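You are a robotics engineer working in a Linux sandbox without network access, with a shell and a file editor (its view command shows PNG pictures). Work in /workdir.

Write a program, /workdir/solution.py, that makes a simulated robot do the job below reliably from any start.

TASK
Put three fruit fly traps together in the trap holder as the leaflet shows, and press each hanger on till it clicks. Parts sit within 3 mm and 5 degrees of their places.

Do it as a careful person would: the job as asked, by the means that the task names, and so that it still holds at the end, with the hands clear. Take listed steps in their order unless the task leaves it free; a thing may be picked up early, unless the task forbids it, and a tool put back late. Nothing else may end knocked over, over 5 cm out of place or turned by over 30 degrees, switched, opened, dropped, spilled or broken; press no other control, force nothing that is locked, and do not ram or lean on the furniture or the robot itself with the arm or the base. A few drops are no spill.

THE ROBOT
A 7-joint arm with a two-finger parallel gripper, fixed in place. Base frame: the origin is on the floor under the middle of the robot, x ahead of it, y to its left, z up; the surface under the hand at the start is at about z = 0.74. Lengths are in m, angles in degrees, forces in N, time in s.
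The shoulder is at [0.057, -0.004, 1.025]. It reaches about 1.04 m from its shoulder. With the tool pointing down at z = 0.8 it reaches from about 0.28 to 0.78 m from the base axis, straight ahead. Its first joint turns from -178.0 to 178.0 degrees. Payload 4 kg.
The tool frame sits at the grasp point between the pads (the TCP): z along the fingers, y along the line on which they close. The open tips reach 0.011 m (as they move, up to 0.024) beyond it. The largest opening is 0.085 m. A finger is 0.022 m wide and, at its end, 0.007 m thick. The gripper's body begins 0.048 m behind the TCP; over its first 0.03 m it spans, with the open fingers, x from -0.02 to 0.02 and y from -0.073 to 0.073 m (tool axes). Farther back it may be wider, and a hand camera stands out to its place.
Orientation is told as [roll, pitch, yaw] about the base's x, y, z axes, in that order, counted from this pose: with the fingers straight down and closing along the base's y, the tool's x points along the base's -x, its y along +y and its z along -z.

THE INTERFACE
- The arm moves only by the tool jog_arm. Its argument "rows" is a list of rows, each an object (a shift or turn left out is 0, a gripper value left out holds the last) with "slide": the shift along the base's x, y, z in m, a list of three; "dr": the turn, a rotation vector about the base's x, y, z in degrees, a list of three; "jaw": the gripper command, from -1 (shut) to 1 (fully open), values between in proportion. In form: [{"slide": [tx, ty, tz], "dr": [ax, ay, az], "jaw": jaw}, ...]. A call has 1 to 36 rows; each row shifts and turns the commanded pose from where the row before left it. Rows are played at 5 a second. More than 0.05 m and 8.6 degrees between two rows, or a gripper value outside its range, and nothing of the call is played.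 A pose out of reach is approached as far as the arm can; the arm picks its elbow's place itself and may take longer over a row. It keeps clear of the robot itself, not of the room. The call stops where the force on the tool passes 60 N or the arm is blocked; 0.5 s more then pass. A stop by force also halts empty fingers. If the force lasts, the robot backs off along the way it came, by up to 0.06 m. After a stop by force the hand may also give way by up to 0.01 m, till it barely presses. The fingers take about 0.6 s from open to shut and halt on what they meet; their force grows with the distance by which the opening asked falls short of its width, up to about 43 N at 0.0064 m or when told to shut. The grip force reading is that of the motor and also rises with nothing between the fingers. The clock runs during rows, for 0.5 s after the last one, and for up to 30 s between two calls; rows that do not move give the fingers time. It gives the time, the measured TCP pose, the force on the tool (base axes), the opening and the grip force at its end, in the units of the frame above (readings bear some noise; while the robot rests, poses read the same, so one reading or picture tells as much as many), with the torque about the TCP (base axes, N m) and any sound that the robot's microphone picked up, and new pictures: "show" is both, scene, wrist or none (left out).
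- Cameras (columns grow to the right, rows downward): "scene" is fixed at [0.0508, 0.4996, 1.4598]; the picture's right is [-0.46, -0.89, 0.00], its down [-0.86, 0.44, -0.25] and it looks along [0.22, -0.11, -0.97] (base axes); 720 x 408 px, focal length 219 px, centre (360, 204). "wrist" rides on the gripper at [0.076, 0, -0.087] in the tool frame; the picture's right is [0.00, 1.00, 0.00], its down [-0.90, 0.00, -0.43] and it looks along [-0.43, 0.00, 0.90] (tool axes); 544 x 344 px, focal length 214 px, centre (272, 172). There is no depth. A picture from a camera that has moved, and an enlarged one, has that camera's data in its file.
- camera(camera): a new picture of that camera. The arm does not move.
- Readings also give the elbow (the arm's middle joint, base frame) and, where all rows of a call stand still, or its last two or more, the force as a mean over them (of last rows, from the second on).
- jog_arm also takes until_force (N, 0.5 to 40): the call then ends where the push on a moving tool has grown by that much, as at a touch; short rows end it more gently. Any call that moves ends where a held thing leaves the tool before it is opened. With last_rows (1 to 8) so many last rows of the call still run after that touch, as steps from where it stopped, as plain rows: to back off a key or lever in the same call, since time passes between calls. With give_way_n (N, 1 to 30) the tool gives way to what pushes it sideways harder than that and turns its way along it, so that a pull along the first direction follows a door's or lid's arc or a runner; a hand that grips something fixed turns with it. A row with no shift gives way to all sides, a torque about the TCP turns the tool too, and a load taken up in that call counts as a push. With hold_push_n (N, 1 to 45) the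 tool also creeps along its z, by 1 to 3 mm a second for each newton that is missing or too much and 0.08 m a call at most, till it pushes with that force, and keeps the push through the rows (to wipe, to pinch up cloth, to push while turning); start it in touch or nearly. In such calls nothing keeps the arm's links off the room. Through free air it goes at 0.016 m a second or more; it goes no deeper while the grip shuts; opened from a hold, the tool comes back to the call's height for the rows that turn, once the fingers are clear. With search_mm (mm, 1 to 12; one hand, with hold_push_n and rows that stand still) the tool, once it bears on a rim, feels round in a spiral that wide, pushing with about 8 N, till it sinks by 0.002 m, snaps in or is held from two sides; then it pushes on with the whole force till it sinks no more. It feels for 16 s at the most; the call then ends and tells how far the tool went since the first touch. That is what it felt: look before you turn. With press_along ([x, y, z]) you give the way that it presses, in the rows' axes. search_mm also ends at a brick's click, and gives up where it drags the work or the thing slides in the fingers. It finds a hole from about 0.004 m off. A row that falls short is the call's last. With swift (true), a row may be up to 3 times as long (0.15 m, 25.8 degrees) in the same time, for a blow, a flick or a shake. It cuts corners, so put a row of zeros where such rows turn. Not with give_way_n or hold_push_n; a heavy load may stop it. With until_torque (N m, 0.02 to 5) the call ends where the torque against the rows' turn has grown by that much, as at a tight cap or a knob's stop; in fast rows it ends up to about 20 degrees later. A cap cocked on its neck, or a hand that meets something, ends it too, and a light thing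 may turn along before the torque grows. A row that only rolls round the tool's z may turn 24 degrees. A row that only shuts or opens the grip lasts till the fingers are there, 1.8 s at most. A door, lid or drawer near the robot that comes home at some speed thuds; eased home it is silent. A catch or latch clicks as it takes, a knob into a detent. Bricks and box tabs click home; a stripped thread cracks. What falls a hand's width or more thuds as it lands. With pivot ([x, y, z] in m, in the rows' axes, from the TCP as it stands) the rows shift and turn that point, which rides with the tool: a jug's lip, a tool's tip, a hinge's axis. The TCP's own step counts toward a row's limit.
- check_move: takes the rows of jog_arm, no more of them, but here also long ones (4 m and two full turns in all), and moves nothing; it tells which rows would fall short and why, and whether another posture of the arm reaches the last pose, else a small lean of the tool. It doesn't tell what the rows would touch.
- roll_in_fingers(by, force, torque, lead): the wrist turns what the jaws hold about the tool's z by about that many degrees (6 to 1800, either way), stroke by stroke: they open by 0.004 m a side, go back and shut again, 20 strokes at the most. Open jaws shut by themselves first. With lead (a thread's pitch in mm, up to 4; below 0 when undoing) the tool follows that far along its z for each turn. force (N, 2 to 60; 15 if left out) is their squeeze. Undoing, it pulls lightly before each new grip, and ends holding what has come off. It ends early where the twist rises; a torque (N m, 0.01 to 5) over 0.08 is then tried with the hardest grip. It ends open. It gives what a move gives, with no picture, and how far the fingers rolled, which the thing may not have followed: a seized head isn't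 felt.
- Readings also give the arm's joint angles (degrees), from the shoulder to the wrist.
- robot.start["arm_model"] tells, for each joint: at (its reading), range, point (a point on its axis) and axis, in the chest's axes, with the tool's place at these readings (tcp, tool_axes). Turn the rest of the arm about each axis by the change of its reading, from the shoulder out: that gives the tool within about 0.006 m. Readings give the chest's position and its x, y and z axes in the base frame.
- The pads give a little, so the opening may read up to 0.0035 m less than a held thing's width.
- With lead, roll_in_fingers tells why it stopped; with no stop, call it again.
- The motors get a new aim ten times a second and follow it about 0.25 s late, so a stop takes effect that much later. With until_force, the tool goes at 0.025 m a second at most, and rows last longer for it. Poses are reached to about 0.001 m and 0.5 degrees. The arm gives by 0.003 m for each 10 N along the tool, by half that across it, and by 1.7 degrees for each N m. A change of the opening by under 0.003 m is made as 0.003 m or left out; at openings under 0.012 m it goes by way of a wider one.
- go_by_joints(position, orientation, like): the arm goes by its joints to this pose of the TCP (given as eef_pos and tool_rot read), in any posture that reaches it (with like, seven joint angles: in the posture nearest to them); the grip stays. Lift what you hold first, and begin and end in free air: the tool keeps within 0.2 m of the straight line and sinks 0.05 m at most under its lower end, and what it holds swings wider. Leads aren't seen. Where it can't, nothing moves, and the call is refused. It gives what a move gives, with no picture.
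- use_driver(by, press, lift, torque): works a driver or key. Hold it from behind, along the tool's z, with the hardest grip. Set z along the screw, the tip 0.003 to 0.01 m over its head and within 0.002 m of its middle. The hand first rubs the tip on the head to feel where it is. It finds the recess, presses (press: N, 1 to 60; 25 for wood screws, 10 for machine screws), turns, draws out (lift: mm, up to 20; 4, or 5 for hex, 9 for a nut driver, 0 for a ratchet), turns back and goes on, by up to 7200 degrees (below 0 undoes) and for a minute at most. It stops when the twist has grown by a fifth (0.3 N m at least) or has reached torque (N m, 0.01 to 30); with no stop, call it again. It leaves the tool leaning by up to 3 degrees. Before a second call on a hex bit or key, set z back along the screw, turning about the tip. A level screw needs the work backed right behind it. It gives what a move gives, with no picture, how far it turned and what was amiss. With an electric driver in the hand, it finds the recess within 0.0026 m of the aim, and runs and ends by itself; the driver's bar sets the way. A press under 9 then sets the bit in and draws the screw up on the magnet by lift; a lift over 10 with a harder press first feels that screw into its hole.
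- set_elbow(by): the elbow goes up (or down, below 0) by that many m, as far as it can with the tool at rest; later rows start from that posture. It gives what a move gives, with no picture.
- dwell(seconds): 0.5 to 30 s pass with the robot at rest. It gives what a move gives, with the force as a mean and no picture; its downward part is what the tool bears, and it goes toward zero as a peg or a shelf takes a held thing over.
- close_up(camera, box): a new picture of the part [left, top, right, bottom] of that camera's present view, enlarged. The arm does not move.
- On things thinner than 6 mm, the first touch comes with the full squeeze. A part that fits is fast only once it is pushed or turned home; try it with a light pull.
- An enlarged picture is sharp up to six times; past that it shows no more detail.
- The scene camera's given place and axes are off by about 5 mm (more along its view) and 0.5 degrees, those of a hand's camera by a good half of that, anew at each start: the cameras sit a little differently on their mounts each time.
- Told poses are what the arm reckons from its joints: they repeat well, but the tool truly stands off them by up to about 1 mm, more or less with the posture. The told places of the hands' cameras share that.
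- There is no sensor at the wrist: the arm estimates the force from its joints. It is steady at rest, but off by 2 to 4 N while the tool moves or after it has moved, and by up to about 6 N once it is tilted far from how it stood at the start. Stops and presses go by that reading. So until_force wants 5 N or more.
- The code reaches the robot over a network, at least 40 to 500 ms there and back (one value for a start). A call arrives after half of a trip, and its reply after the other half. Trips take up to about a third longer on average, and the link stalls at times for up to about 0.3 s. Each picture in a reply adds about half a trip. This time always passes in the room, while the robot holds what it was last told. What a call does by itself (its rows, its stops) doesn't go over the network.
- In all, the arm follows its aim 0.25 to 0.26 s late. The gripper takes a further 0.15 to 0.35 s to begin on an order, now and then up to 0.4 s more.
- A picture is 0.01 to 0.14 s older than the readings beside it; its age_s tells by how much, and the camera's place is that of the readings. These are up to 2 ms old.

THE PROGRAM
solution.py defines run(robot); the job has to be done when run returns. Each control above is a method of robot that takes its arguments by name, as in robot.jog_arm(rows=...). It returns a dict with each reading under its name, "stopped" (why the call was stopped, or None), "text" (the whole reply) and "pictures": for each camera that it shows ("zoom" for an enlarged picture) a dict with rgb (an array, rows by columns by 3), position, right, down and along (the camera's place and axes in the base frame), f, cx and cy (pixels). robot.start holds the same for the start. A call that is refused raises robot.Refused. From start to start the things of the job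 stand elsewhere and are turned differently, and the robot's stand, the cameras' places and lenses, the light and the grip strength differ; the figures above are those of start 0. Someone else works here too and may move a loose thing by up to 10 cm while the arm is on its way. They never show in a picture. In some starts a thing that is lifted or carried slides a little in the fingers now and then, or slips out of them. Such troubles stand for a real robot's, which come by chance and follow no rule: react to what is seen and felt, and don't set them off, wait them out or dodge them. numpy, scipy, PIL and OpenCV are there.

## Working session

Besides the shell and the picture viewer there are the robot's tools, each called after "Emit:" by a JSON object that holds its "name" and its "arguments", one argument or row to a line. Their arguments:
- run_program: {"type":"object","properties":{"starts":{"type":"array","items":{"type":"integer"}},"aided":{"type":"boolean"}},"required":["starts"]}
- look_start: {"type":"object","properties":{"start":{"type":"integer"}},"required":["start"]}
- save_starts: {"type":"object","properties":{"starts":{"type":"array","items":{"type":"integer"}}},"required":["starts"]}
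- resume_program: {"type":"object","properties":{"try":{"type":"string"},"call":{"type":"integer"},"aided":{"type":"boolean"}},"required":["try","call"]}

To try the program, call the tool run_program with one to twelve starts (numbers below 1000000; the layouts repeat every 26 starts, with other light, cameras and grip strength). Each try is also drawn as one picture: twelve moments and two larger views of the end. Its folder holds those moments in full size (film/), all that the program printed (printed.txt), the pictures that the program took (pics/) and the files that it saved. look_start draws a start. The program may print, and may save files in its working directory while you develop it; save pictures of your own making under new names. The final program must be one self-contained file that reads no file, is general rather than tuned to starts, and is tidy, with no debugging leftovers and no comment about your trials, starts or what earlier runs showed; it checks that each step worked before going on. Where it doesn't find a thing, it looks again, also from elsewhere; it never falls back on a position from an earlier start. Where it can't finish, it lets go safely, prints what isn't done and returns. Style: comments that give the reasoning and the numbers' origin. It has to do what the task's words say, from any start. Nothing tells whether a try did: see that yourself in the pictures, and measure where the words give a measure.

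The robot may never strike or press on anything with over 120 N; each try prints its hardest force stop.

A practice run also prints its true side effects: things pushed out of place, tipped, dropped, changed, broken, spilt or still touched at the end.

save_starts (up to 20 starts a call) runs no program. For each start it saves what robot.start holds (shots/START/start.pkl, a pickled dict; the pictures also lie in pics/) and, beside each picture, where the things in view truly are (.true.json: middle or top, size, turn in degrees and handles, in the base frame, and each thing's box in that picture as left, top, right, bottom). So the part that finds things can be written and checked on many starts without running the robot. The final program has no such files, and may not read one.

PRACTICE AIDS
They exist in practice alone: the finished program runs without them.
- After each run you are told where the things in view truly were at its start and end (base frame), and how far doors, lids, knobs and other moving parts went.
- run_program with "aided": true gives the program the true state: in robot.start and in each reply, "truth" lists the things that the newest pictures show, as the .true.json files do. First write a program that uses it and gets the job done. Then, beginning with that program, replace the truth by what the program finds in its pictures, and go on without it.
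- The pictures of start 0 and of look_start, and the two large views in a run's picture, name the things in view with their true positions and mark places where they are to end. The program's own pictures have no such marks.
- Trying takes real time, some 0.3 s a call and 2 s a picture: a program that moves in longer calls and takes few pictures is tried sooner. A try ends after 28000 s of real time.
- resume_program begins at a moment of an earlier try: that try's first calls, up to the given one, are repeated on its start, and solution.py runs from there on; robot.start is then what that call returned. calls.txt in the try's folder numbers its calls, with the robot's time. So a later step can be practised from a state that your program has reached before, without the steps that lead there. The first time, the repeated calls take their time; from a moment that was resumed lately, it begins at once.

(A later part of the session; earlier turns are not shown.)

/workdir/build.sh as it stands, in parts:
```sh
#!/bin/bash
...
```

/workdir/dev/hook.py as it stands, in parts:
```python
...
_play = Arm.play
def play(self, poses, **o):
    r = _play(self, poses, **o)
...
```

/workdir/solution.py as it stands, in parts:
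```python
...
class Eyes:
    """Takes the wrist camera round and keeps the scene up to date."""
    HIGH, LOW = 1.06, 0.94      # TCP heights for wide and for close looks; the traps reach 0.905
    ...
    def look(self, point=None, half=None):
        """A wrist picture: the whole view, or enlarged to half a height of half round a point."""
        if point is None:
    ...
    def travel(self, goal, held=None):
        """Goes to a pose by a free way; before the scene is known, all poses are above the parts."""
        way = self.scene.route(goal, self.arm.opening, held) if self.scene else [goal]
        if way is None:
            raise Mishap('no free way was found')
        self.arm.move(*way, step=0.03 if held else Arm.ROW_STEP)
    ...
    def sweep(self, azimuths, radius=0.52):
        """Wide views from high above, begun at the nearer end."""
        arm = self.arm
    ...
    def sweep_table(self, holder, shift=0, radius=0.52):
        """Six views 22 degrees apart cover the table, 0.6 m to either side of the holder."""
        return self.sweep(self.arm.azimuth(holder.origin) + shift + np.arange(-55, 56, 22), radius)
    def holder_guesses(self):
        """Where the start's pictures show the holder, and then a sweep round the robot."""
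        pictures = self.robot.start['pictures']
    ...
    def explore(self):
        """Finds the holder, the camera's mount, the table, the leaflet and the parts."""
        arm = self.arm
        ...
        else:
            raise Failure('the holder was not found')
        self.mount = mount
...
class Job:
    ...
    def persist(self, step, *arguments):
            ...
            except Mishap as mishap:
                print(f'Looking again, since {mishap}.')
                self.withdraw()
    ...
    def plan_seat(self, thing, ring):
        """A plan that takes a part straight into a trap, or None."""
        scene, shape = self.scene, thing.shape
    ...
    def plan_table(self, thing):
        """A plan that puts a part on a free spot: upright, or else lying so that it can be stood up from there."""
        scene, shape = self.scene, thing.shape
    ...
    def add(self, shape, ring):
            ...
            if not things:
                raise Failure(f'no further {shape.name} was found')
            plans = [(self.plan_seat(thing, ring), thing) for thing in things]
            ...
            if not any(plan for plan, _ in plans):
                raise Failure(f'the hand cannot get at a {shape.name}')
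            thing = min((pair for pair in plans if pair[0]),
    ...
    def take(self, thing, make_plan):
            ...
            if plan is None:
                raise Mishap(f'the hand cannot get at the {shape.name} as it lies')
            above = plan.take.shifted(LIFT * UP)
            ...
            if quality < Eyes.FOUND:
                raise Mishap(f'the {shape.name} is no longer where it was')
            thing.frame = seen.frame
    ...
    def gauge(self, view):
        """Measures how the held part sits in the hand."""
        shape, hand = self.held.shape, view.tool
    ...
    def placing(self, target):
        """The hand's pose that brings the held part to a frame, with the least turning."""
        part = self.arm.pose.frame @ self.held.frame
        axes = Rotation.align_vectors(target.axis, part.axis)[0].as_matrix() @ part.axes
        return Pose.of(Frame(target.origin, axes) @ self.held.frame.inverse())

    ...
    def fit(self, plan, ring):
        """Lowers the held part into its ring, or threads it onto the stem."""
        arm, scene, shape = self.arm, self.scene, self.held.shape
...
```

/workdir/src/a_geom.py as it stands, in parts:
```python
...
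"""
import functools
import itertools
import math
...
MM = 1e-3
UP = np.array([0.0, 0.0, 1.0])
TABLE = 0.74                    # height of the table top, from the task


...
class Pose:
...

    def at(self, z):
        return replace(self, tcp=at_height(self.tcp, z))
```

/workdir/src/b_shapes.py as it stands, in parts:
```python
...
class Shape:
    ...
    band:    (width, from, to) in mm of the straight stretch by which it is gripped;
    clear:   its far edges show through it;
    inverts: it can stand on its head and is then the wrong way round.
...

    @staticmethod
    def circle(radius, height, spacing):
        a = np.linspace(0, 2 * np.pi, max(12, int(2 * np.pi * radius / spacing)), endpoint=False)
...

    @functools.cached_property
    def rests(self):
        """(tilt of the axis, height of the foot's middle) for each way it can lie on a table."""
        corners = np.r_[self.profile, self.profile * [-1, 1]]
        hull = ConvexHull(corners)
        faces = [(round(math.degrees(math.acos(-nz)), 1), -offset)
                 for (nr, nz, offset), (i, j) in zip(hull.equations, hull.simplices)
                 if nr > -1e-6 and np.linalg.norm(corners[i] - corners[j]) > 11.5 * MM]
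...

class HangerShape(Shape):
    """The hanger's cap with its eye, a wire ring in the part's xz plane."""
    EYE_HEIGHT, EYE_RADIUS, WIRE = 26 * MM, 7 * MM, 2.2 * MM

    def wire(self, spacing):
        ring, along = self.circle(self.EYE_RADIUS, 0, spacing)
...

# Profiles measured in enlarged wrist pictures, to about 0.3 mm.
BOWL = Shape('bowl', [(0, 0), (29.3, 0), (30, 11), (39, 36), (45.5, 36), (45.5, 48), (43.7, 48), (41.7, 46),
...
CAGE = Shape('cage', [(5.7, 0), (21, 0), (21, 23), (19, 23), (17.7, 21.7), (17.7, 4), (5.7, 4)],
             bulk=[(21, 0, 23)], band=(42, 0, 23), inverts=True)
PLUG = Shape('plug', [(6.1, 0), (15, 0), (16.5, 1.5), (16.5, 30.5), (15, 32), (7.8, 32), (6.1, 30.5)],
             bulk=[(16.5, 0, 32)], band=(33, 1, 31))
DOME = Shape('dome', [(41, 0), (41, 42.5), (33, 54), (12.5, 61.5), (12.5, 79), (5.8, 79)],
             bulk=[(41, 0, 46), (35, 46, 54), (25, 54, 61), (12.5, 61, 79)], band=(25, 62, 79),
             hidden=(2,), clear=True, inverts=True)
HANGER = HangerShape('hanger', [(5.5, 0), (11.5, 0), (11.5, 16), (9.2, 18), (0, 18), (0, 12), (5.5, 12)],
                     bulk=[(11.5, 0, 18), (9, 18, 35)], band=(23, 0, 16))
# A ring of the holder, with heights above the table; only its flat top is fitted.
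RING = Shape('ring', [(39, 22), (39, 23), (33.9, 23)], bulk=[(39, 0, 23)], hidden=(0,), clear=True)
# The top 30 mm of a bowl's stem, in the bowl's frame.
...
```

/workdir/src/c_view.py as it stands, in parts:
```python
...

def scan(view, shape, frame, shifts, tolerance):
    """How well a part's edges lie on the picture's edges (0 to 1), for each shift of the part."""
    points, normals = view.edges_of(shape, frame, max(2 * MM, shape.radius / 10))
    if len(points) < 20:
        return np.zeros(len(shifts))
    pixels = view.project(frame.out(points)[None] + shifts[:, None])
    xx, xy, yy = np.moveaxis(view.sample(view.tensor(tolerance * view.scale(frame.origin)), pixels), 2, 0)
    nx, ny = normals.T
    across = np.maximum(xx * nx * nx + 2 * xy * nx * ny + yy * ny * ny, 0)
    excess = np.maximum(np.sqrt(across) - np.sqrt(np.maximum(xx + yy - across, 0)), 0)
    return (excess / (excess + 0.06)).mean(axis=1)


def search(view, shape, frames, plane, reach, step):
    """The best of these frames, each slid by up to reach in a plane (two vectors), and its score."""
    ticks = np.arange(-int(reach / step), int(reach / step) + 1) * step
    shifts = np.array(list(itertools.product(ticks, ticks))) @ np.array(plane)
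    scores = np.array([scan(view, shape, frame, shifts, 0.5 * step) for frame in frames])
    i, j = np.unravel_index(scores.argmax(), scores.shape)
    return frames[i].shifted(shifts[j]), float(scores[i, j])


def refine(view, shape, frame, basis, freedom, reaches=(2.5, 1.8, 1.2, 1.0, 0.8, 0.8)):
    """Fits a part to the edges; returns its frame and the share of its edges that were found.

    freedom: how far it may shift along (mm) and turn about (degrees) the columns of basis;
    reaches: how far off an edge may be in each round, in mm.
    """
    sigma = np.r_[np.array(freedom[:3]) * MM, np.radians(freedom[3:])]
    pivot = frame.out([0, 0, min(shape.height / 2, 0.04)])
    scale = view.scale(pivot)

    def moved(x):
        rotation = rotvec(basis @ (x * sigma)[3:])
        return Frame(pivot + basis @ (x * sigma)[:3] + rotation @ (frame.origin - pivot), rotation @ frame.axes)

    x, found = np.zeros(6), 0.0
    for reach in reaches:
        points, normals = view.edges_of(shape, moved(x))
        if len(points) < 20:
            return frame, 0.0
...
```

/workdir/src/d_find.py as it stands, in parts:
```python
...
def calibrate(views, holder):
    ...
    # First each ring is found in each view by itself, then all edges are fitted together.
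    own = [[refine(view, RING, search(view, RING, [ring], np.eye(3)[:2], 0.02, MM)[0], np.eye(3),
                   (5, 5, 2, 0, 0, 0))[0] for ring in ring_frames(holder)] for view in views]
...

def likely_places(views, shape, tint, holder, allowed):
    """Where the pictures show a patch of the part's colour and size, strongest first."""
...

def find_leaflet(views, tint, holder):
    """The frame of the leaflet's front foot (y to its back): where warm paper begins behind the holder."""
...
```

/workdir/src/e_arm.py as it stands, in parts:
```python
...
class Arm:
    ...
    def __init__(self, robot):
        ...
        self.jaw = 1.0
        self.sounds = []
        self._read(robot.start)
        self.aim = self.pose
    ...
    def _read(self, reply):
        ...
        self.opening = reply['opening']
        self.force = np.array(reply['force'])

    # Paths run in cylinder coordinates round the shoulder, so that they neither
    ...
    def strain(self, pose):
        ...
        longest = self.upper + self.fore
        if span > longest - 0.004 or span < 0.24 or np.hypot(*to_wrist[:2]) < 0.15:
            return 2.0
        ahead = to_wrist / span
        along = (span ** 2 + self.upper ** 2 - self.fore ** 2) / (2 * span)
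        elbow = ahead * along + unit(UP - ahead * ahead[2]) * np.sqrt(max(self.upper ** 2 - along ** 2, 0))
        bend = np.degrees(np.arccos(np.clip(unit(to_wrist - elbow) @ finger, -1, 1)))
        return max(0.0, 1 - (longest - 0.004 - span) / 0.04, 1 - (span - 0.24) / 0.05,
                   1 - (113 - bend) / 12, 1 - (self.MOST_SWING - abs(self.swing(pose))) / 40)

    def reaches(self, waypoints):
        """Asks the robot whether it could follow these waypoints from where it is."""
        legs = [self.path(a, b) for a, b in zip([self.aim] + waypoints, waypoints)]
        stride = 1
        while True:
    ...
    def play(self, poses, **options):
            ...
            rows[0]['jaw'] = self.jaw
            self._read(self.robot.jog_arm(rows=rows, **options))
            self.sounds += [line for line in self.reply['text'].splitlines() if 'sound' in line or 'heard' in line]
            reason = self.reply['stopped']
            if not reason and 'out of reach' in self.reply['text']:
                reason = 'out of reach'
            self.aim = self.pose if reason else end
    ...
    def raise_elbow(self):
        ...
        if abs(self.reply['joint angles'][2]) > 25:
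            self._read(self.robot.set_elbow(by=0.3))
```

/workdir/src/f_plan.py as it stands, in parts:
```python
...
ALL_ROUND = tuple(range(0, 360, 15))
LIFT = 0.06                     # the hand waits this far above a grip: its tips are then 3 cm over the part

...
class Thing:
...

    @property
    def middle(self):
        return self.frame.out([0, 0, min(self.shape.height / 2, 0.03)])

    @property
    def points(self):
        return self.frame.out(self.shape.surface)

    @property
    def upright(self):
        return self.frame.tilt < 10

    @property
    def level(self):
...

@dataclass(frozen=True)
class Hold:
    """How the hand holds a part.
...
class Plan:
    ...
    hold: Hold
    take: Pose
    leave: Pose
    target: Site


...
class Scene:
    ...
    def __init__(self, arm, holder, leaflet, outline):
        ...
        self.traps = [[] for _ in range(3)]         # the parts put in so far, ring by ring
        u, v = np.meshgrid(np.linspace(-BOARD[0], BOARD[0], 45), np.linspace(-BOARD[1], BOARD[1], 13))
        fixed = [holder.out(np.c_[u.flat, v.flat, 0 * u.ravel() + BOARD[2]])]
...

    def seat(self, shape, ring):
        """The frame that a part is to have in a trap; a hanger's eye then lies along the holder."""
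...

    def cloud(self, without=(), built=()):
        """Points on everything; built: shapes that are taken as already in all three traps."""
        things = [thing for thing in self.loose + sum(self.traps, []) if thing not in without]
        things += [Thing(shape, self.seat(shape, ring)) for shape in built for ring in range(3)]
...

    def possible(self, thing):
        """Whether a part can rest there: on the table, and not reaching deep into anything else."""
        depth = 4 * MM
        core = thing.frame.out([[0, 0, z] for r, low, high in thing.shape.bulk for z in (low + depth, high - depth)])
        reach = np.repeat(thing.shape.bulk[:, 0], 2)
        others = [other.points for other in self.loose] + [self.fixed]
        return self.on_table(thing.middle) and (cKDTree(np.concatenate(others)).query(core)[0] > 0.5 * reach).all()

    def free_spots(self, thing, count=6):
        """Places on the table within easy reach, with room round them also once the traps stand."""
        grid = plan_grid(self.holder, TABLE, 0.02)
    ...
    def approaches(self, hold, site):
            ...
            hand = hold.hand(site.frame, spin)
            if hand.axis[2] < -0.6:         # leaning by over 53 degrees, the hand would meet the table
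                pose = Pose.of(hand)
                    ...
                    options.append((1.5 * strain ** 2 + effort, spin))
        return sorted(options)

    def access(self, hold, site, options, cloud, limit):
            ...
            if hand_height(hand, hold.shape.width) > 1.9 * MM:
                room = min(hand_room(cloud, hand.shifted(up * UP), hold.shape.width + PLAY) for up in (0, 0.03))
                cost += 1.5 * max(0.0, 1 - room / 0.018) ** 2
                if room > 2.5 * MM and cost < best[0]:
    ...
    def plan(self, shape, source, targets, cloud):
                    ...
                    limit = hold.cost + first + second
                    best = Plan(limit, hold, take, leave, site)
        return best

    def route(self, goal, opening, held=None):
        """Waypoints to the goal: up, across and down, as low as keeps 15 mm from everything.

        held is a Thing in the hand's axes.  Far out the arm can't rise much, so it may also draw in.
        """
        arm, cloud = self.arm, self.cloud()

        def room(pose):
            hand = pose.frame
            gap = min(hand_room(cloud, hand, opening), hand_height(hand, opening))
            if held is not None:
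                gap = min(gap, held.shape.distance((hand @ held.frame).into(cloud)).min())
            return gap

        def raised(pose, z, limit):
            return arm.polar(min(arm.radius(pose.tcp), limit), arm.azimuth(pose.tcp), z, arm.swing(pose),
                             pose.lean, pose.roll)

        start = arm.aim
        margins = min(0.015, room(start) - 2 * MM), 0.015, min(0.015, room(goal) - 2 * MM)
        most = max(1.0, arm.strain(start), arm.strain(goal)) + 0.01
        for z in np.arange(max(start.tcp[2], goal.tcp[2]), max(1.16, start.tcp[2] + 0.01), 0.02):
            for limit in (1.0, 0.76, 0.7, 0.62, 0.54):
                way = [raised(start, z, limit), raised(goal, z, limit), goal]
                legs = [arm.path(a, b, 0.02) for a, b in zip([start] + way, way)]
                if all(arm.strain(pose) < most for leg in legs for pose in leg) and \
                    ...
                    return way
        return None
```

View /workdir/m1.png

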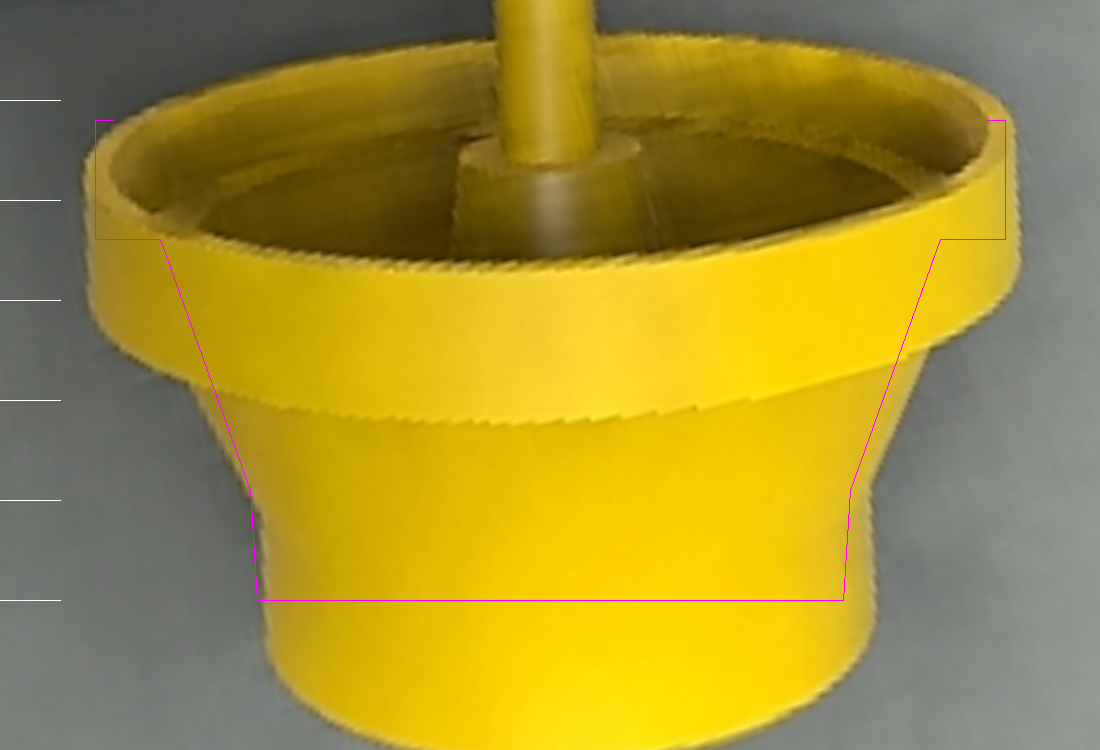

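```bash
cd /workdir && cat >> dev/t6.py <<'E'
res=[]
for r0,z1,r2,z2 in itertools.product((29.3,30),(11,14,17),(39,41,43),(36,37)):
    S=Shape('bowl', [(0, 0), (r0, 0), (30, z1), (r2, z2), (45.5, z2), (45.5, 48), (43.7, 48), (41.7, 46),
                      (41.7, 39), (36.5, 39), (27, 4), (15, 4), (9, 46), (5, 46), (5, 127), (3.5, 129), (0, 129)],
             bulk=[(33, 0, 20), (45.5, 20, 48), (5, 48, 129)], band=(10, 95, 127), hidden=(2, 3))
    best=(0,None)
    for h in (29,31,33):
        g=Frame(np.array([.5342,.4486,TABLE+.0267]),turn('z',h)@turn('y',66.5))
        g,fo=refine(v,S,g,np.eye(3),(3,3,3,4,4,4),(4,3,2.5,1.8,1.2,1,.8,.8))
        best=max(best,(fo,g),key=lambda p:p[0])
    res.append((round(best[0],3),r0,z1,r2,z2,round(best[1].tilt,1),(best[1].origin*1e3).round(1).tolist(),S,best[1]))
res.sort(key=lambda r:-r[0])
for r in res[:6]: print(r[:7])
S,g=res[0][7:]
im=cv2.resize(v.rgb,None,fx=3,fy=3,interpolation=cv2.INTER_CUBIC)
p,_=v.edges_of(S,g,2*MM)
for x,y in np.round(v.project(g.out(p))*3+1).astype(int): cv2.circle(im,(x,y),1,(255,0,255),-1)
Image.fromarray(im[150:850,100:1150]).save('m1.png')
E
python3 dev/t6.py
```

```text
0.42684157416750756 65.74755370128668 [0.5 0.4 0.8]
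[-0.2 -0.1  0.1]
(0.754, 29.3, 11, 39, 36, 66.8, [535.1, 446.0, 765.3])
(0.745, 29.3, 11, 43, 36, 66.8, [535.1, 446.1, 765.0])
(0.738, 29.3, 14, 41, 36, 66.9, [535.1, 445.9, 765.4])
(0.737, 30, 11, 39, 36, 66.9, [535.1, 446.0, 765.4])
(0.735, 29.3, 11, 41, 36, 66.8, [535.1, 446.1, 764.8])
(0.729, 29.3, 14, 43, 36, 66.8, [535.1, 446.1, 765.0])
```

View /workdir/m1.png

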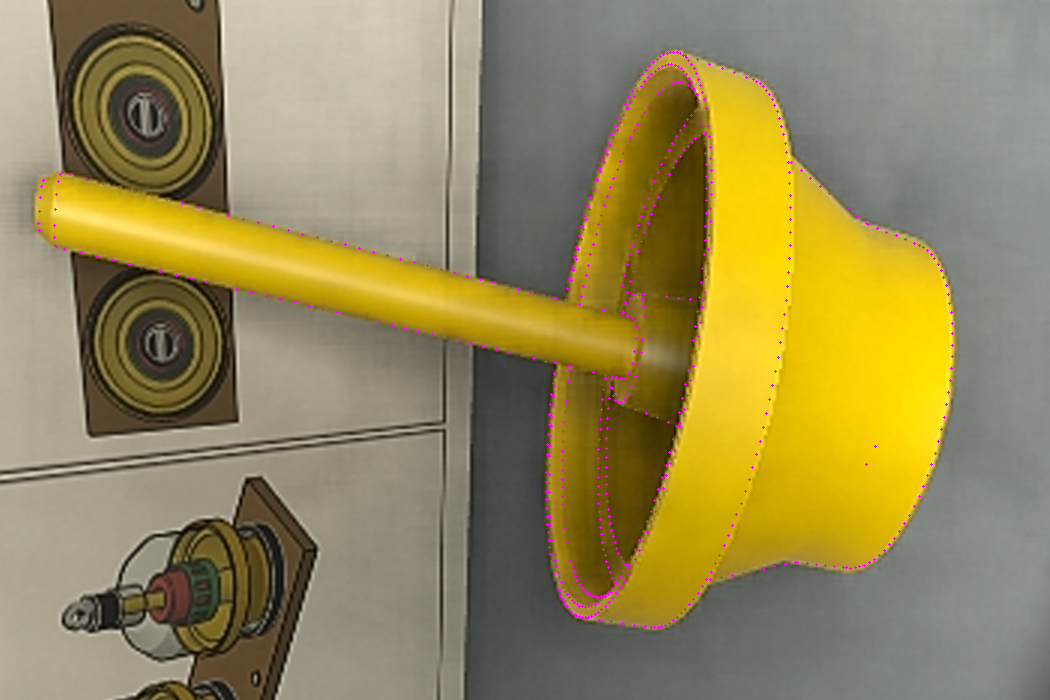

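```bash
cd /workdir && cat > dev/t_push.py <<'E'

def run(robot):
    j = Job(robot); j.eyes.explore(); sc = j.eyes.scene; a = j.arm
    a.set_jaws(0.0)
    y = sc.holder.axes[:, 1]
    cl = np.concatenate([t.points for t in sc.loose])
    x = max(np.arange(-.12, .13, .02), key=lambda x: np.linalg.norm((cl - sc.holder.out([x, -.07, 0]))[:, :2], axis=1).min())
    p = Pose(sc.holder.out([x, -0.07, 0.028]), bearing(y))
    j.eyes.travel(p.shifted(.06 * UP)); a.move(p)
    print(a.feel(p.shifted(0.025 * y), 15), a.force, sc.holder.into(a.pose.tcp))
    a.move(p); a.move(p.shifted(.1 * UP))
E
./build.sh dev/t_push.py
```

```text
(no output)
```

Emit:
{"name": "run_program", "arguments": {
  "starts": [0]
}}

```text
start 0: the program ran to its end; ended at 69 s after 32 calls; force stops 0; side effects: none; picture: runs/015_start0/film.png
truly, at the start (base frame, m): trap bowl middle [0.271, 0.705, 0.804], turned 143.0 degrees; lure cage middle [0.509, 0.57, 0.751], turned 173.0 degrees; lure plug middle [0.156, 0.415, 0.756], turned -20.0 degrees; trap dome middle [0.581, 0.483, 0.779], turned 172.0 degrees; trap bowl middle [-0.035, 0.727, 0.804], turned 52.0 degrees; lure cage middle [0.294, 0.352, 0.751], turned 175.0 degrees; lure plug middle [0.399, 0.692, 0.756], turned -20.0 degrees; trap dome middle [0.657, 0.021, 0.779], turned 99.0 degrees; trap bowl middle [0.073, 0.618, 0.804], turned -150.0 degrees; lure cage middle [0.159, 0.539, 0.751], turned 103.0 degrees; lure plug middle [0.411, 0.343, 0.756], turned -92.0 degrees; trap dome middle [0.646, 0.272, 0.779], turned -178.0 degrees; trap hanger middle [0.55, 0.134, 0.751], turned -97.0 degrees; trap hanger middle [0.223, 0.395, 0.751], turned 77.0 degrees; trap hanger middle [0.69, 0.181, 0.751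], turned -16.0 degrees
truly, at the end (base frame, m): trap bowl middle [0.271, 0.705, 0.804], turned 143.0 degrees; lure cage middle [0.509, 0.57, 0.751], turned 173.0 degrees; lure plug middle [0.156, 0.415, 0.756], turned -20.0 degrees; trap dome middle [0.581, 0.483, 0.779], turned 172.0 degrees; trap bowl middle [-0.035, 0.727, 0.804], turned 52.0 degrees; lure cage middle [0.294, 0.352, 0.751], turned 175.0 degrees; lure plug middle [0.399, 0.692, 0.756], turned -20.0 degrees; trap bowl middle [0.073, 0.618, 0.804], turned -150.0 degrees; lure cage middle [0.159, 0.539, 0.751], turned 103.0 degrees; lure plug middle [0.411, 0.343, 0.756], turned -92.0 degrees; trap hanger middle [0.55, 0.134, 0.751], turned -97.0 degrees; trap hanger middle [0.223, 0.395, 0.751], turned 77.0 degrees; leaflet middle [0.612, 0.705, 0.873], turned -48.0 degrees
stopped in row 7: the force on the tool changed by as much as was asked; the commanded pose now lies on the row's line, as far along as the tool got [-1.4 -1.  -1.2] [-0.10015655 -0.05922587  0.0281    ]
```

```bash
cd /workdir && mkdir -p old && cp -r src old/src_v1 && cp dev/hook.py old/hook_v1.py && python3 - <<'E'
import re
def sub(path, old, new, count=1):
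    s=open(path).read(); assert s.count(old)>=1, (path, old[:60]); open(path,'w').write(s.replace(old,new) if count==0 else s.replace(old,new,count))
def cut(path, start, end, new):
    s=open(path).read(); i=s.index(start); j=s.index(end,i) if end else len(s); open(path,'w').write(s[:i]+new+s[j:])

# ---- geometry
sub('src/a_geom.py','''@dataclass(frozen=True)
class Frame:''','''def lattice(directions, reach, step):
    """Shifts of up to reach along each of the directions."""
    ticks = np.arange(-int(reach / step), int(reach / step) + 1) * step
    return np.array(list(itertools.product(ticks, repeat=len(directions)))) @ np.array(directions)


@dataclass(frozen=True)
class Frame:''')
sub('src/a_geom.py','''    @property
    def axis(self):''','''    def turned(self, rotation, pivot):
        return Frame(pivot + rotation @ (self.origin - pivot), rotation @ self.axes)

    @property
    def axis(self):''')
sub('src/a_geom.py','''    def at(self, z):
        return replace(self, tcp=at_height(self.tcp, z))
''','''    def backed(self, by):
        """The pose drawn back along the fingers."""
        return self.shifted(-by * self.frame.axis)
''')
sub('src/a_geom.py','''UP = np.array([0.0, 0.0, 1.0])
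''','''UP = np.array([0.0, 0.0, 1.0])
FLAT = np.eye(3)[:2]            # the two level directions
''')

# ---- shapes
P='src/b_shapes.py'
cut(P,'    clear:   its far edges','    @staticmethod\n    def circle','''    tilts:   the tilts of its axis at which it can rest on a table;
    clear:   its far edges show through it.
    """
    GRID = 5000                 # cells a metre of the section's bitmap

    def __init__(self, name, profile, bulk, band=(0, 0, 0), tilts=(), hidden=(), clear=False):
        self.name, self.hidden, self.clear = name, hidden, clear
        self.width, *self.band = np.array(band) * MM
        self.profile = np.array(profile, float) * MM
        self.bulk = np.array(bulk, float) * MM
        self.radius, self.height = self.bulk[:, 0].max(), self.bulk[:, 2].max()
        self.middle = min(self.height / 2, 0.03) * UP       # of its body, without a bowl's stem
        # For each way to rest, the tilt and the height of the foot's middle above the table.
        self.rests = [(tilt, (self.profile @ level(tilt - 90)[:2]).max()) for tilt in tilts]
        size = (self.profile.max(axis=0) * self.GRID).astype(int) + 4
        section = np.zeros(size[::-1], np.uint8)
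        corners = np.round((self.profile * self.GRID + [0, 1]) * 16).astype(np.int32)
        cv2.fillPoly(section, [corners], 1, shift=4)
        self.section = cv2.erode(section, np.ones((3, 3), np.uint8)) > 0

    @functools.cached_property
    def surface(self):
        """Points on it, so close together that no finger fits between them."""
        rings = [point for a, b in zip(self.profile, self.profile[1:])
                 for point in np.linspace(a, b, int(np.linalg.norm(b - a) / (11 * MM)) + 1, endpoint=False)]
        return np.concatenate([self.circle(r, z, 8 * MM)[0] for r, z in rings + [self.profile[-1]] if r > 0])

''')
cut(P,'    @functools.cached_property\n    def rests','class HangerShape','')
s=open(P).read().replace('axis=0)\n\nclass HangerShape','axis=0)\n\n\nclass HangerShape'); open(P,'w').write(s)
sub(P,'''    def wire(self, spacing):''','''    @functools.cached_property
    def surface(self):
        """With the eye turned any way."""
        eye = [self.circle(r * MM, z * MM, 8 * MM)[0] for r, z in ((9, 26), (6, 33), (2, 35))]
        return np.concatenate([super().surface] + eye)

    def wire(self, spacing):''')
sub(P,'band=(10, 95, 127), hidden=(2, 3))','band=(10, 95, 127), tilts=(0, 66.5),\n             hidden=(2, 3))')
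sub(P,'band=(42, 0, 23), inverts=True)','band=(42, 0, 23), tilts=(0, 90, 180))')
sub(P,'band=(33, 1, 31))','band=(33, 1, 31), tilts=(0, 90))')
sub(P,'hidden=(2,), clear=True, inverts=True)','tilts=(0, 90, 127), hidden=(2,), clear=True)')
sub(P,'band=(23, 0, 16))','band=(23, 0, 16), tilts=(0, 90))')
sub(P,"[(39, 22), (39, 23), (33.9, 23)], bulk=[(39, 0, 23)], hidden=(0,), clear=True)","[(39, 21), (39, 23), (33.9, 23)], bulk=[(39, 0, 23)], hidden=(0,), clear=True)")

# ---- fitting in several views
cut('src/c_view.py','def scan(view',None,'''def scan(view, shape, frame, shifts, tolerance):
    """How well a part's edges lie on the picture's edges (0 to 1), for each shift of the part."""
    points, normals = view.edges_of(shape, frame, max(2 * MM, shape.radius / 10, 3 * tolerance))
    if len(points) < 20:
        return np.zeros(len(shifts))
    pixels = view.project(frame.out(points)[None] + shifts[:, None])
    xx, xy, yy = np.moveaxis(view.sample(view.tensor(tolerance * view.scale(frame.origin)), pixels), 2, 0)
    nx, ny = normals.T
    across = np.maximum(xx * nx * nx + 2 * xy * nx * ny + yy * ny * ny, 0)
    excess = np.maximum(np.sqrt(across) - np.sqrt(np.maximum(xx + yy - across, 0)), 0)
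    return (excess / (excess + 0.06)).mean(axis=1)


def search(views, shape, frames, shifts, step):
    """Each frame at the best of the shifts (step apart), the best frames first."""
    scores = np.array([sum(scan(view, shape, frame, shifts, 0.5 * step) for view in views) for frame in frames])
    return [frames[i].shifted(shifts[scores[i].argmax()]) for i in np.argsort(-scores.max(axis=1))]


def refine(views, shape, frame, basis, freedom, reaches=(2.5, 1.8, 1.2, 1.0, 0.8, 0.8)):
    """Fits a part to the edges; returns its frame and the share of its edges that were found.

    freedom: how far it may shift along (mm) and turn about (degrees) the columns of basis;
    reaches: how far off an edge may be in each round, in mm.
    """
    sigma = np.r_[np.array(freedom[:3]) * MM, np.radians(freedom[3:])]
    pivot = frame.out(shape.middle)

    def moved(x):
        return frame.turned(rotvec(basis @ (x * sigma)[3:]), pivot).shifted(basis @ (x * sigma)[:3])

    def observe(view, x, reach):
        """For each edge point: offset, strength, pixels a mm, and how the offset changes with x."""
        points, normals = view.edges_of(shape, moved(x))
        if not len(points):
            return np.zeros((0, 9))
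        pixels, scale = view.project(moved(x).out(points)), view.scale(pivot) * MM
        slopes = [((view.project(moved(x + 0.01 * e).out(points)) - pixels) * normals).sum(1) * 100 for e in np.eye(6)]
        return np.column_stack([*view.match(pixels, normals, max(1.5, reach * scale)), [scale] * len(points), *slopes])

    x, found = np.zeros(6), 0.0
    for reach in reaches:
        table = np.concatenate([observe(view, x, reach) for view in views])
        if len(table) < 20:
            return frame, 0.0
        (offset, strength, scale), slopes = table[:, :3].T, table[:, 3:]
        spread = np.maximum(0.5, 0.3 * reach * scale)
        change = np.zeros(6)
        for _ in range(4):
            # Neighbouring points share their errors, so ten count as one against the prior.
            weight = 0.1 * strength / (spread ** 2 + (offset - slopes @ change) ** 2)
            change = np.linalg.solve(slopes.T @ (weight[:, None] * slopes) + np.eye(6),
                                     slopes.T @ (weight * offset) - x)
        x = x + change
        found = float(np.mean((strength > 0) & (np.abs(offset - slopes @ change) < np.maximum(0.7, 0.4 * scale))))
    return moved(x), found
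''')

P='src/d_find.py'
sub(P,'''    own = [[refine(view, RING, search(view, RING, [ring], np.eye(3)[:2], 0.02, MM)[0], np.eye(3),''','''    own = [[refine([view], RING, search([view], RING, [ring], lattice(FLAT, 0.02, MM), MM)[0], np.eye(3),''')
cut(P,'def likely_places','def find_leaflet','''def likely_places(views, colours, shape, holder, allowed):
    """Where the pictures show a patch of the part's colour and size, strongest first."""
    cell = 0.003
    grid = plan_grid(holder, TABLE + min(shape.height / 2, 0.035), cell)
    image = plan_view(views, colours, grid)[0] * allowed(grid)
    size = shape.radius / cell
    patch = cv2.GaussianBlur(image, (0, 0), 0.6 * size) - cv2.GaussianBlur(image, (0, 0), 1.5 * size)
    return peaks(patch, grid, 1.7 * shape.radius, 0.03 if shape is DOME else 0.08, 10)


def spins(shape, step):
    """The turns about its own axis in which a part looks different."""
    return range(0, 180, step) if shape is HANGER else (0,)


def resting_frame(shape, place, rest, heading, spin=0):
    """The frame of a part that rests in this way with its middle over place."""
    tilt, height = rest
    axes = turn('z', heading) @ turn('y', tilt) @ turn('z', spin)
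    return Frame(at_height(place - axes @ shape.middle, TABLE + height), axes)


def agreement(view, shape, frame, colour):
    """How well the part's silhouette covers its colour in the picture (0 to 1)."""
    within, free = view.silhouette(shape, frame), ~view.hand_mask()
    width = 2 * max(1, int(0.2 * shape.radius * view.scale(frame.origin))) + 1
    around = (cv2.dilate(within.astype(np.uint8), np.ones((width, width), np.uint8)) > 0) & ~within
    if (within & free).sum() < 20 or (around & free).sum() < 10:
        return 0.0
    return float(max(0.0, colour[within & free].mean() - 0.7 * colour[around & free].mean()))


def judge(views, colours, shape, frame, found):
    """The frame with the quality of its fit (0 to 1), from edges found, their sharpness and the colour."""
    marks = [found, np.mean([scan(view, shape, frame, np.zeros((1, 3)), 0.3 * MM) for view in views])]
    if not shape.clear:
        marks.append(np.mean([agreement(view, shape, frame, colour) for view, colour in zip(views, colours)]))
    return frame, float(np.prod(marks) ** (1 / len(marks)))


def best_of(fits):
    return max(fits, key=lambda fit: fit[1])


def recognise(view, colour, shape, place, rest):
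    """The best frame of a part that rests near place in this way, and the quality of the fit."""
    step = max(1.5 * MM, shape.radius / 16)
    shifts = lattice(FLAT, max(0.01, 0.4 * shape.radius), step)
    spin = 25 if shape is HANGER else 0
    if rest[0] % 180 == 0:
        frames = [resting_frame(shape, place, rest, 0, angle) for angle in spins(shape, 15)]
        frame = search([view], shape, frames, shifts, step)[0]
        return judge([view], [colour], shape, *refine([view], shape, frame, np.eye(3), (5, 5, 0.4, 0, 0, spin)))
    fits = []
    # A lying part looks much alike end for end, so each quarter of the headings gets its own fit.
    for headings in np.arange(0, 360, 5 if shape is BOWL else 15).reshape(4, -1):
        frames = [resting_frame(shape, place, rest, *angles) for angles in itertools.product(headings, spins(shape, 45))]
        frame = search([view], shape, frames, shifts, step)[0]
        ahead = level(bearing(frame.axis))
        freedom = 5, 5, 0.4, spin, 0 if rest[0] == 90 else 1.5, 12
        fits.append(judge([view], [colour], shape, *refine([view], shape, frame, np.c_[ahead, np.cross(UP, ahead), UP], freedom)))
    return best_of(fits)


def locate(views, colours, shape, place):
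    """Fits of a part that lies anyhow within 5 cm of place and 13 cm of the table, from several views."""
    step = shape.radius / 7
    across, up = np.arange(-0.05, 0.05, step), np.arange(0.5 * shape.radius, 0.13, step)
    middles = np.stack(np.meshgrid(across, across, up), -1).reshape(-1, len(up), 3) + at_height(place, TABLE)
    merit = np.zeros(middles.shape[:2])
    if not shape.clear:     # its middle is where all views show its colour
        merit = sum(view.sample(cv2.GaussianBlur(colour, (0, 0), 0.5 * shape.radius * view.scale(place)),
                                view.project(middles)) for view, colour in zip(views, colours))
    middles = middles.reshape(-1, 3)[np.argsort(-merit.ravel())[:None if shape.clear else 1000]]
    centre = middles.mean(axis=0)
    turns = [turn('z', heading) @ turn('y', tilt) @ turn('z', spin) for tilt in range(0, 181, 15)
             for heading in np.linspace(0, 360, int(23 * math.sin(math.radians(tilt))) + 1, endpoint=False)
             for spin in spins(shape, 60)]
    frames = search(views, shape, [Frame(centre - axes @ shape.middle, axes) for axes in turns], middles - centre, step)
    fits = []
    for frame in frames[:10]:
        near = [frame.turned(rotvec(np.radians(tip)), frame.out(shape.middle)) for tip in lattice(frame.axes.T[:2], 10, 5)]
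        frame = search(views, shape, near, lattice(np.eye(3), step, step / 2), step / 2)[0]
        freedom = 3, 3, 3, 8, 8, 30 if shape is HANGER else 0
        fits.append(judge(views, colours, shape, *refine(views, shape, frame, frame.axes, freedom)))
    return fits


''')

# ---- the arm
P='src/e_arm.py'
sub(P,'        self.sounds = []\n','        self.clicks = 0\n')
sub(P,'''        self.force = np.array(reply['force'])
''','''        self.push = reply['force'][2]
        self.clicks += any(sound in str(reply.get('heard')) for sound in ('snap', 'click'))
''')
cut(P,'        if span > longest - 0.004 or','    def play','''        ahead = to_wrist / span
        along = (span ** 2 + self.upper ** 2 - self.fore ** 2) / (2 * span)
        elbow = ahead * along + unit(UP - ahead * ahead[2]) * np.sqrt(max(self.upper ** 2 - along ** 2, 0))
        bend = np.degrees(np.arccos(np.clip(unit(to_wrist - elbow) @ finger, -1, 1)))
        # Each limit with the distance from it at which it begins to count: the arm stretched out,
        # the elbow folded, the wrist over the shoulder, joint 6 and joint 7 at their ends.
        return max(0.0, 1 - (longest - 0.004 - span) / 0.04, 1 - (span - 0.24) / 0.05,
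                   1 - (np.hypot(*to_wrist[:2]) - 0.15) / 0.01, 1 - (113 - bend) / 12,
                   1 - (self.MOST_SWING - abs(self.swing(pose))) / 40)

''')
cut(P,'            self._read(self.robot.jog_arm','            reason = self.reply','''            try:
                self._read(self.robot.jog_arm(rows=rows, **options))
            except self.robot.Refused as refusal:
                return str(refusal)
''')
sub(P,'''            self._read(self.robot.set_elbow(by=0.3))
''','''            with contextlib.suppress(self.robot.Refused):
                self._read(self.robot.set_elbow(by=0.3))
''')
sub('src/a_geom.py','import functools\n','import contextlib\nimport functools\n')

# ---- planning
P='src/f_plan.py'
sub(P,'LIFT = 0.06                     # the hand waits this far above a grip: its tips are then 3 cm over the part',
      'BACK = 0.06                     # the hand waits this far behind a grip: its tips are then 3 cm from the part\nMARGIN = 0.015                  # room kept on the way, for parts that were placed from afar')
sub(P,'return self.frame.out([0, 0, min(self.shape.height / 2, 0.03)])','return self.frame.out(self.shape.middle)')
cut(P,'    @property\n    def level(self)','@dataclass(frozen=True)\nclass Hold','''    @property
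    def resting(self):
        """Whether it lies on the bare table, rather than on or against something."""
        return any(abs(tilt - self.frame.tilt) < 4 and abs(TABLE + height - self.frame.origin[2]) < 3 * MM
                   for tilt, height in self.shape.rests)

    @property
    def level(self):
        """Its frame with y level, whatever its turn about its own axis."""
        return Frame(self.frame.origin, turn('z', bearing(self.frame.axis)) @ turn('y', self.frame.tilt))


''')
sub(P,'''    take: Pose
    leave: Pose
    target: Site
''','''    source: Site
    take: Pose
    target: Site
    leave: Pose
''')
sub(P,'best = Plan(limit, hold, take, leave, site)','best = Plan(limit, hold, source, take, site, leave)')
sub(P,'''        u, v = np.meshgrid(np.linspace(-BOARD[0]''','''        self.shunned = []                           # poses at which the hand met something or fell short
        u, v = np.meshgrid(np.linspace(-BOARD[0]''')
sub(P,'''    def seat(self, shape, ring):''','''    def things(self):
        return self.loose + sum(self.traps, [])

    def missing(self):
        """The kinds of which fewer than three are accounted for."""
        return [shape for shape in ORDER if sum(thing.shape is shape for thing in self.things()) < 3]

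    def due(self, ring):
        """The kind of part that a trap needs next; None once it has all."""
        return (ORDER + (None,))[len(self.traps[ring])]

    def seat(self, shape, ring):''')
sub(P,'things = [thing for thing in self.loose + sum(self.traps, []) if thing not in without]','things = [thing for thing in self.things() if thing not in without]')
cut(P,'    def possible','    def free_spots','''    def possible(self, thing):
        """Whether a part can be there: over the table, and with nothing else in the core of its body."""
        core = 0.7 * min(thing.shape.radius, thing.shape.middle[2])
        others = np.concatenate([other.points for other in self.loose] + [self.fixed])
        return (self.on_table(thing.middle) and thing.points[:, 2].min() > TABLE - 4 * MM
                and np.linalg.norm(others - thing.middle, axis=1).min() > core
                and all(np.linalg.norm(other.middle - thing.middle) > 2 * core
                        for other in self.things() if other.shape is thing.shape))

''')
cut(P,'            if hand.axis[2] < -0.6:','        return sorted(options)','''            slant = 180 - hand.tilt
            if slant < 75:
                pose = Pose.of(hand)
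                strain = max(self.arm.strain(p) for p in (pose, pose.shifted(BACK * UP), pose.backed(BACK)))
                swing = self.arm.swing(pose)
                effort = abs(swing - self.arm.swing(self.arm.aim)) / 1200 + (swing / 350) ** 2 + abs(pose.roll) / 60
                effort += max(0.0, slant - 52) / 12     # a hand that lies flat sweeps over much of the table
                effort += 2 * sum(apart(pose.tcp, other.tcp) < 0.02 and abs(wrap(pose.heading - other.heading)) < 25
                                  for other in self.shunned)
                if strain < 0.9:
                    options.append((1.5 * strain ** 2 + effort, spin))
''')
sub(P,'''                room = min(hand_room(cloud, hand.shifted(up * UP), hold.shape.width + PLAY) for up in (0, 0.03))
''','''                room = min(hand_room(cloud, hand.shifted(by), hold.shape.width + PLAY)
                           for by in (0 * UP, 0.03 * UP, -0.03 * hand.axis))
''')
cut(P,'    def route',None,'''    def route(self, goal, opening, held=None):
        """Waypoints to the goal: to a height, across and to the goal's height, as low as leaves room.

        held is a Thing in the hand's axes.  It is kept over the table and carried low, where a fall
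        does least harm.  The arm may also draw in: far out it can't rise much, and so it gets round things.
        """
        arm, cloud = self.arm, self.cloud()

        def room(pose):
            hand = pose.frame
            gaps = [hand_room(cloud, hand, opening), hand_height(hand, opening)]
            if held:
                part = Thing(held.shape, hand @ held.frame)
                gaps += [held.shape.distance(part.frame.into(cloud)).min(), part.points[:, 2].min() - TABLE]
            return min(gaps)

        def from_edge(pose):
            return min(0.05, inside(self.outline, pose.tcp)) if held else 0.05

        def raised(pose, z, limit):
            return arm.polar(min(arm.radius(pose.tcp), limit), arm.azimuth(pose.tcp), z, arm.swing(pose),
                             pose.lean, pose.roll)

        start = arm.aim
        margins = min(MARGIN, room(start) - 2 * MM), MARGIN, min(MARGIN, room(goal) - 2 * MM)
        most = max(1.0, arm.strain(start), arm.strain(goal)) + 0.01
        edge = min(from_edge(start), from_edge(goal)) - 0.01
        lowest = (min if held else max)(start.tcp[2], goal.tcp[2])
        for z in np.arange(lowest, max(1.16, start.tcp[2] + 0.01), 0.02):
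            for limit in (1.0, 0.76, 0.7, 0.62, 0.54, 0.47, 0.4):
                way = [raised(start, z, limit), raised(goal, z, limit), goal]
                legs = [arm.path(a, b, 0.02) for a, b in zip([start] + way, way)]
                if all(arm.strain(pose) < most and from_edge(pose) > edge for leg in legs for pose in leg) and \\
                        all(room(pose) > margin for leg, margin in zip(legs, margins) for pose in leg):
                    return way
        return None
''')
E
cat > src/g_eyes.py <<'E'


# ---------------------------------------------------------------- looking round

class Eyes:
    """Takes the wrist camera round and keeps the scene up to date."""
    HIGH, LOW = 1.06, 0.98      # TCP heights for wide and for close looks; the traps reach 0.905
    # Quality of a fit.  Bare places get under 0.25, so FOUND will do where a part is expected.
    FOUND = 0.36
    # A part that leans on something gets up to about these if it is taken as resting on the table.
    SURE = {BOWL: 0.52, CAGE: 0.7, PLUG: 0.7, DOME: 0.44, HANGER: 0.6}
    # From afar the edges are less sharp, and shadows can pass for a dome or a hanger.
    SURE_AFAR = {BOWL: 0.5, CAGE: 0.5, PLUG: 0.5, DOME: 0.45, HANGER: 0.64}
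    # The share of a part's edges that shows it to be in its seat.
    SEATED = {BOWL: 0.55, CAGE: 0.6, PLUG: 0.6, DOME: 0.48, HANGER: 0.7}

    def __init__(self, robot, arm):
        self.robot, self.arm = robot, arm
        self.focal = robot.start['pictures']['wrist']['f']
        self.mount = np.zeros(6)
        self.scene = self.tint = None
        self.last_seen = {}     # for each kind of part, where one was last lost from the hand or from sight

    def look(self, point=None, half=None):
        """A wrist picture: the whole view, or enlarged to half a height of half round a point."""
        if point is None:
            picture = self.robot.camera(camera='wrist')['pictures']['wrist']
        else:
            local = (self.arm.pose.frame @ CAMERA).into(point)
            extent = np.clip(self.focal * half / local[2] / WRIST_SIZE[1], 1 / 12, 1 / 2) * WRIST_SIZE
            middle = np.clip(WRIST_SIZE / 2 + self.focal * local[:2] / local[2], extent, WRIST_SIZE - extent)
            box = np.round(np.r_[middle - extent, middle + extent]).astype(int).tolist()
            picture = self.robot.close_up(camera='wrist', box=box)['pictures']['zoom']
        return View(picture, self.arm.opening, self.mount)

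    def close_look(self, shape, place):
        return self.look(place, 0.035 + shape.height / 2.4)

    def travel(self, goal, held=None):
        """Goes to a pose by a free way; before the scene is known, all poses are above the parts."""
        way = self.scene.route(goal, self.arm.opening, held) if self.scene else [goal]
        if way is None:
            raise Mishap('no free way was found')
        self.arm.move(*way, step=0.03 if held else Arm.ROW_STEP)
        self.arm.raise_elbow()

    def look_from(self, pose, point=None, half=None):
        self.travel(pose)
        return self.look(point, half)

    def inspect(self, shape, place, swing=None):
        """A close look at a place, with the camera 5 cm from straight above it."""
        arm = self.arm
        swing = math.copysign(80, arm.swing(arm.aim)) if swing is None else swing
        for radius in (0.64, 0.58, 0.52, 0.46):
            pose = arm.polar(np.clip(arm.radius(place), 0.34, radius), arm.azimuth(place), self.LOW, swing)
            pose = pose.shifted(-0.03 * level(pose.heading))
            if hand_room(self.scene.fixed, pose.frame, arm.opening) > 0.025:
                break
        self.travel(pose)
        return self.close_look(shape, place)

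    def circle(self, shape, place):
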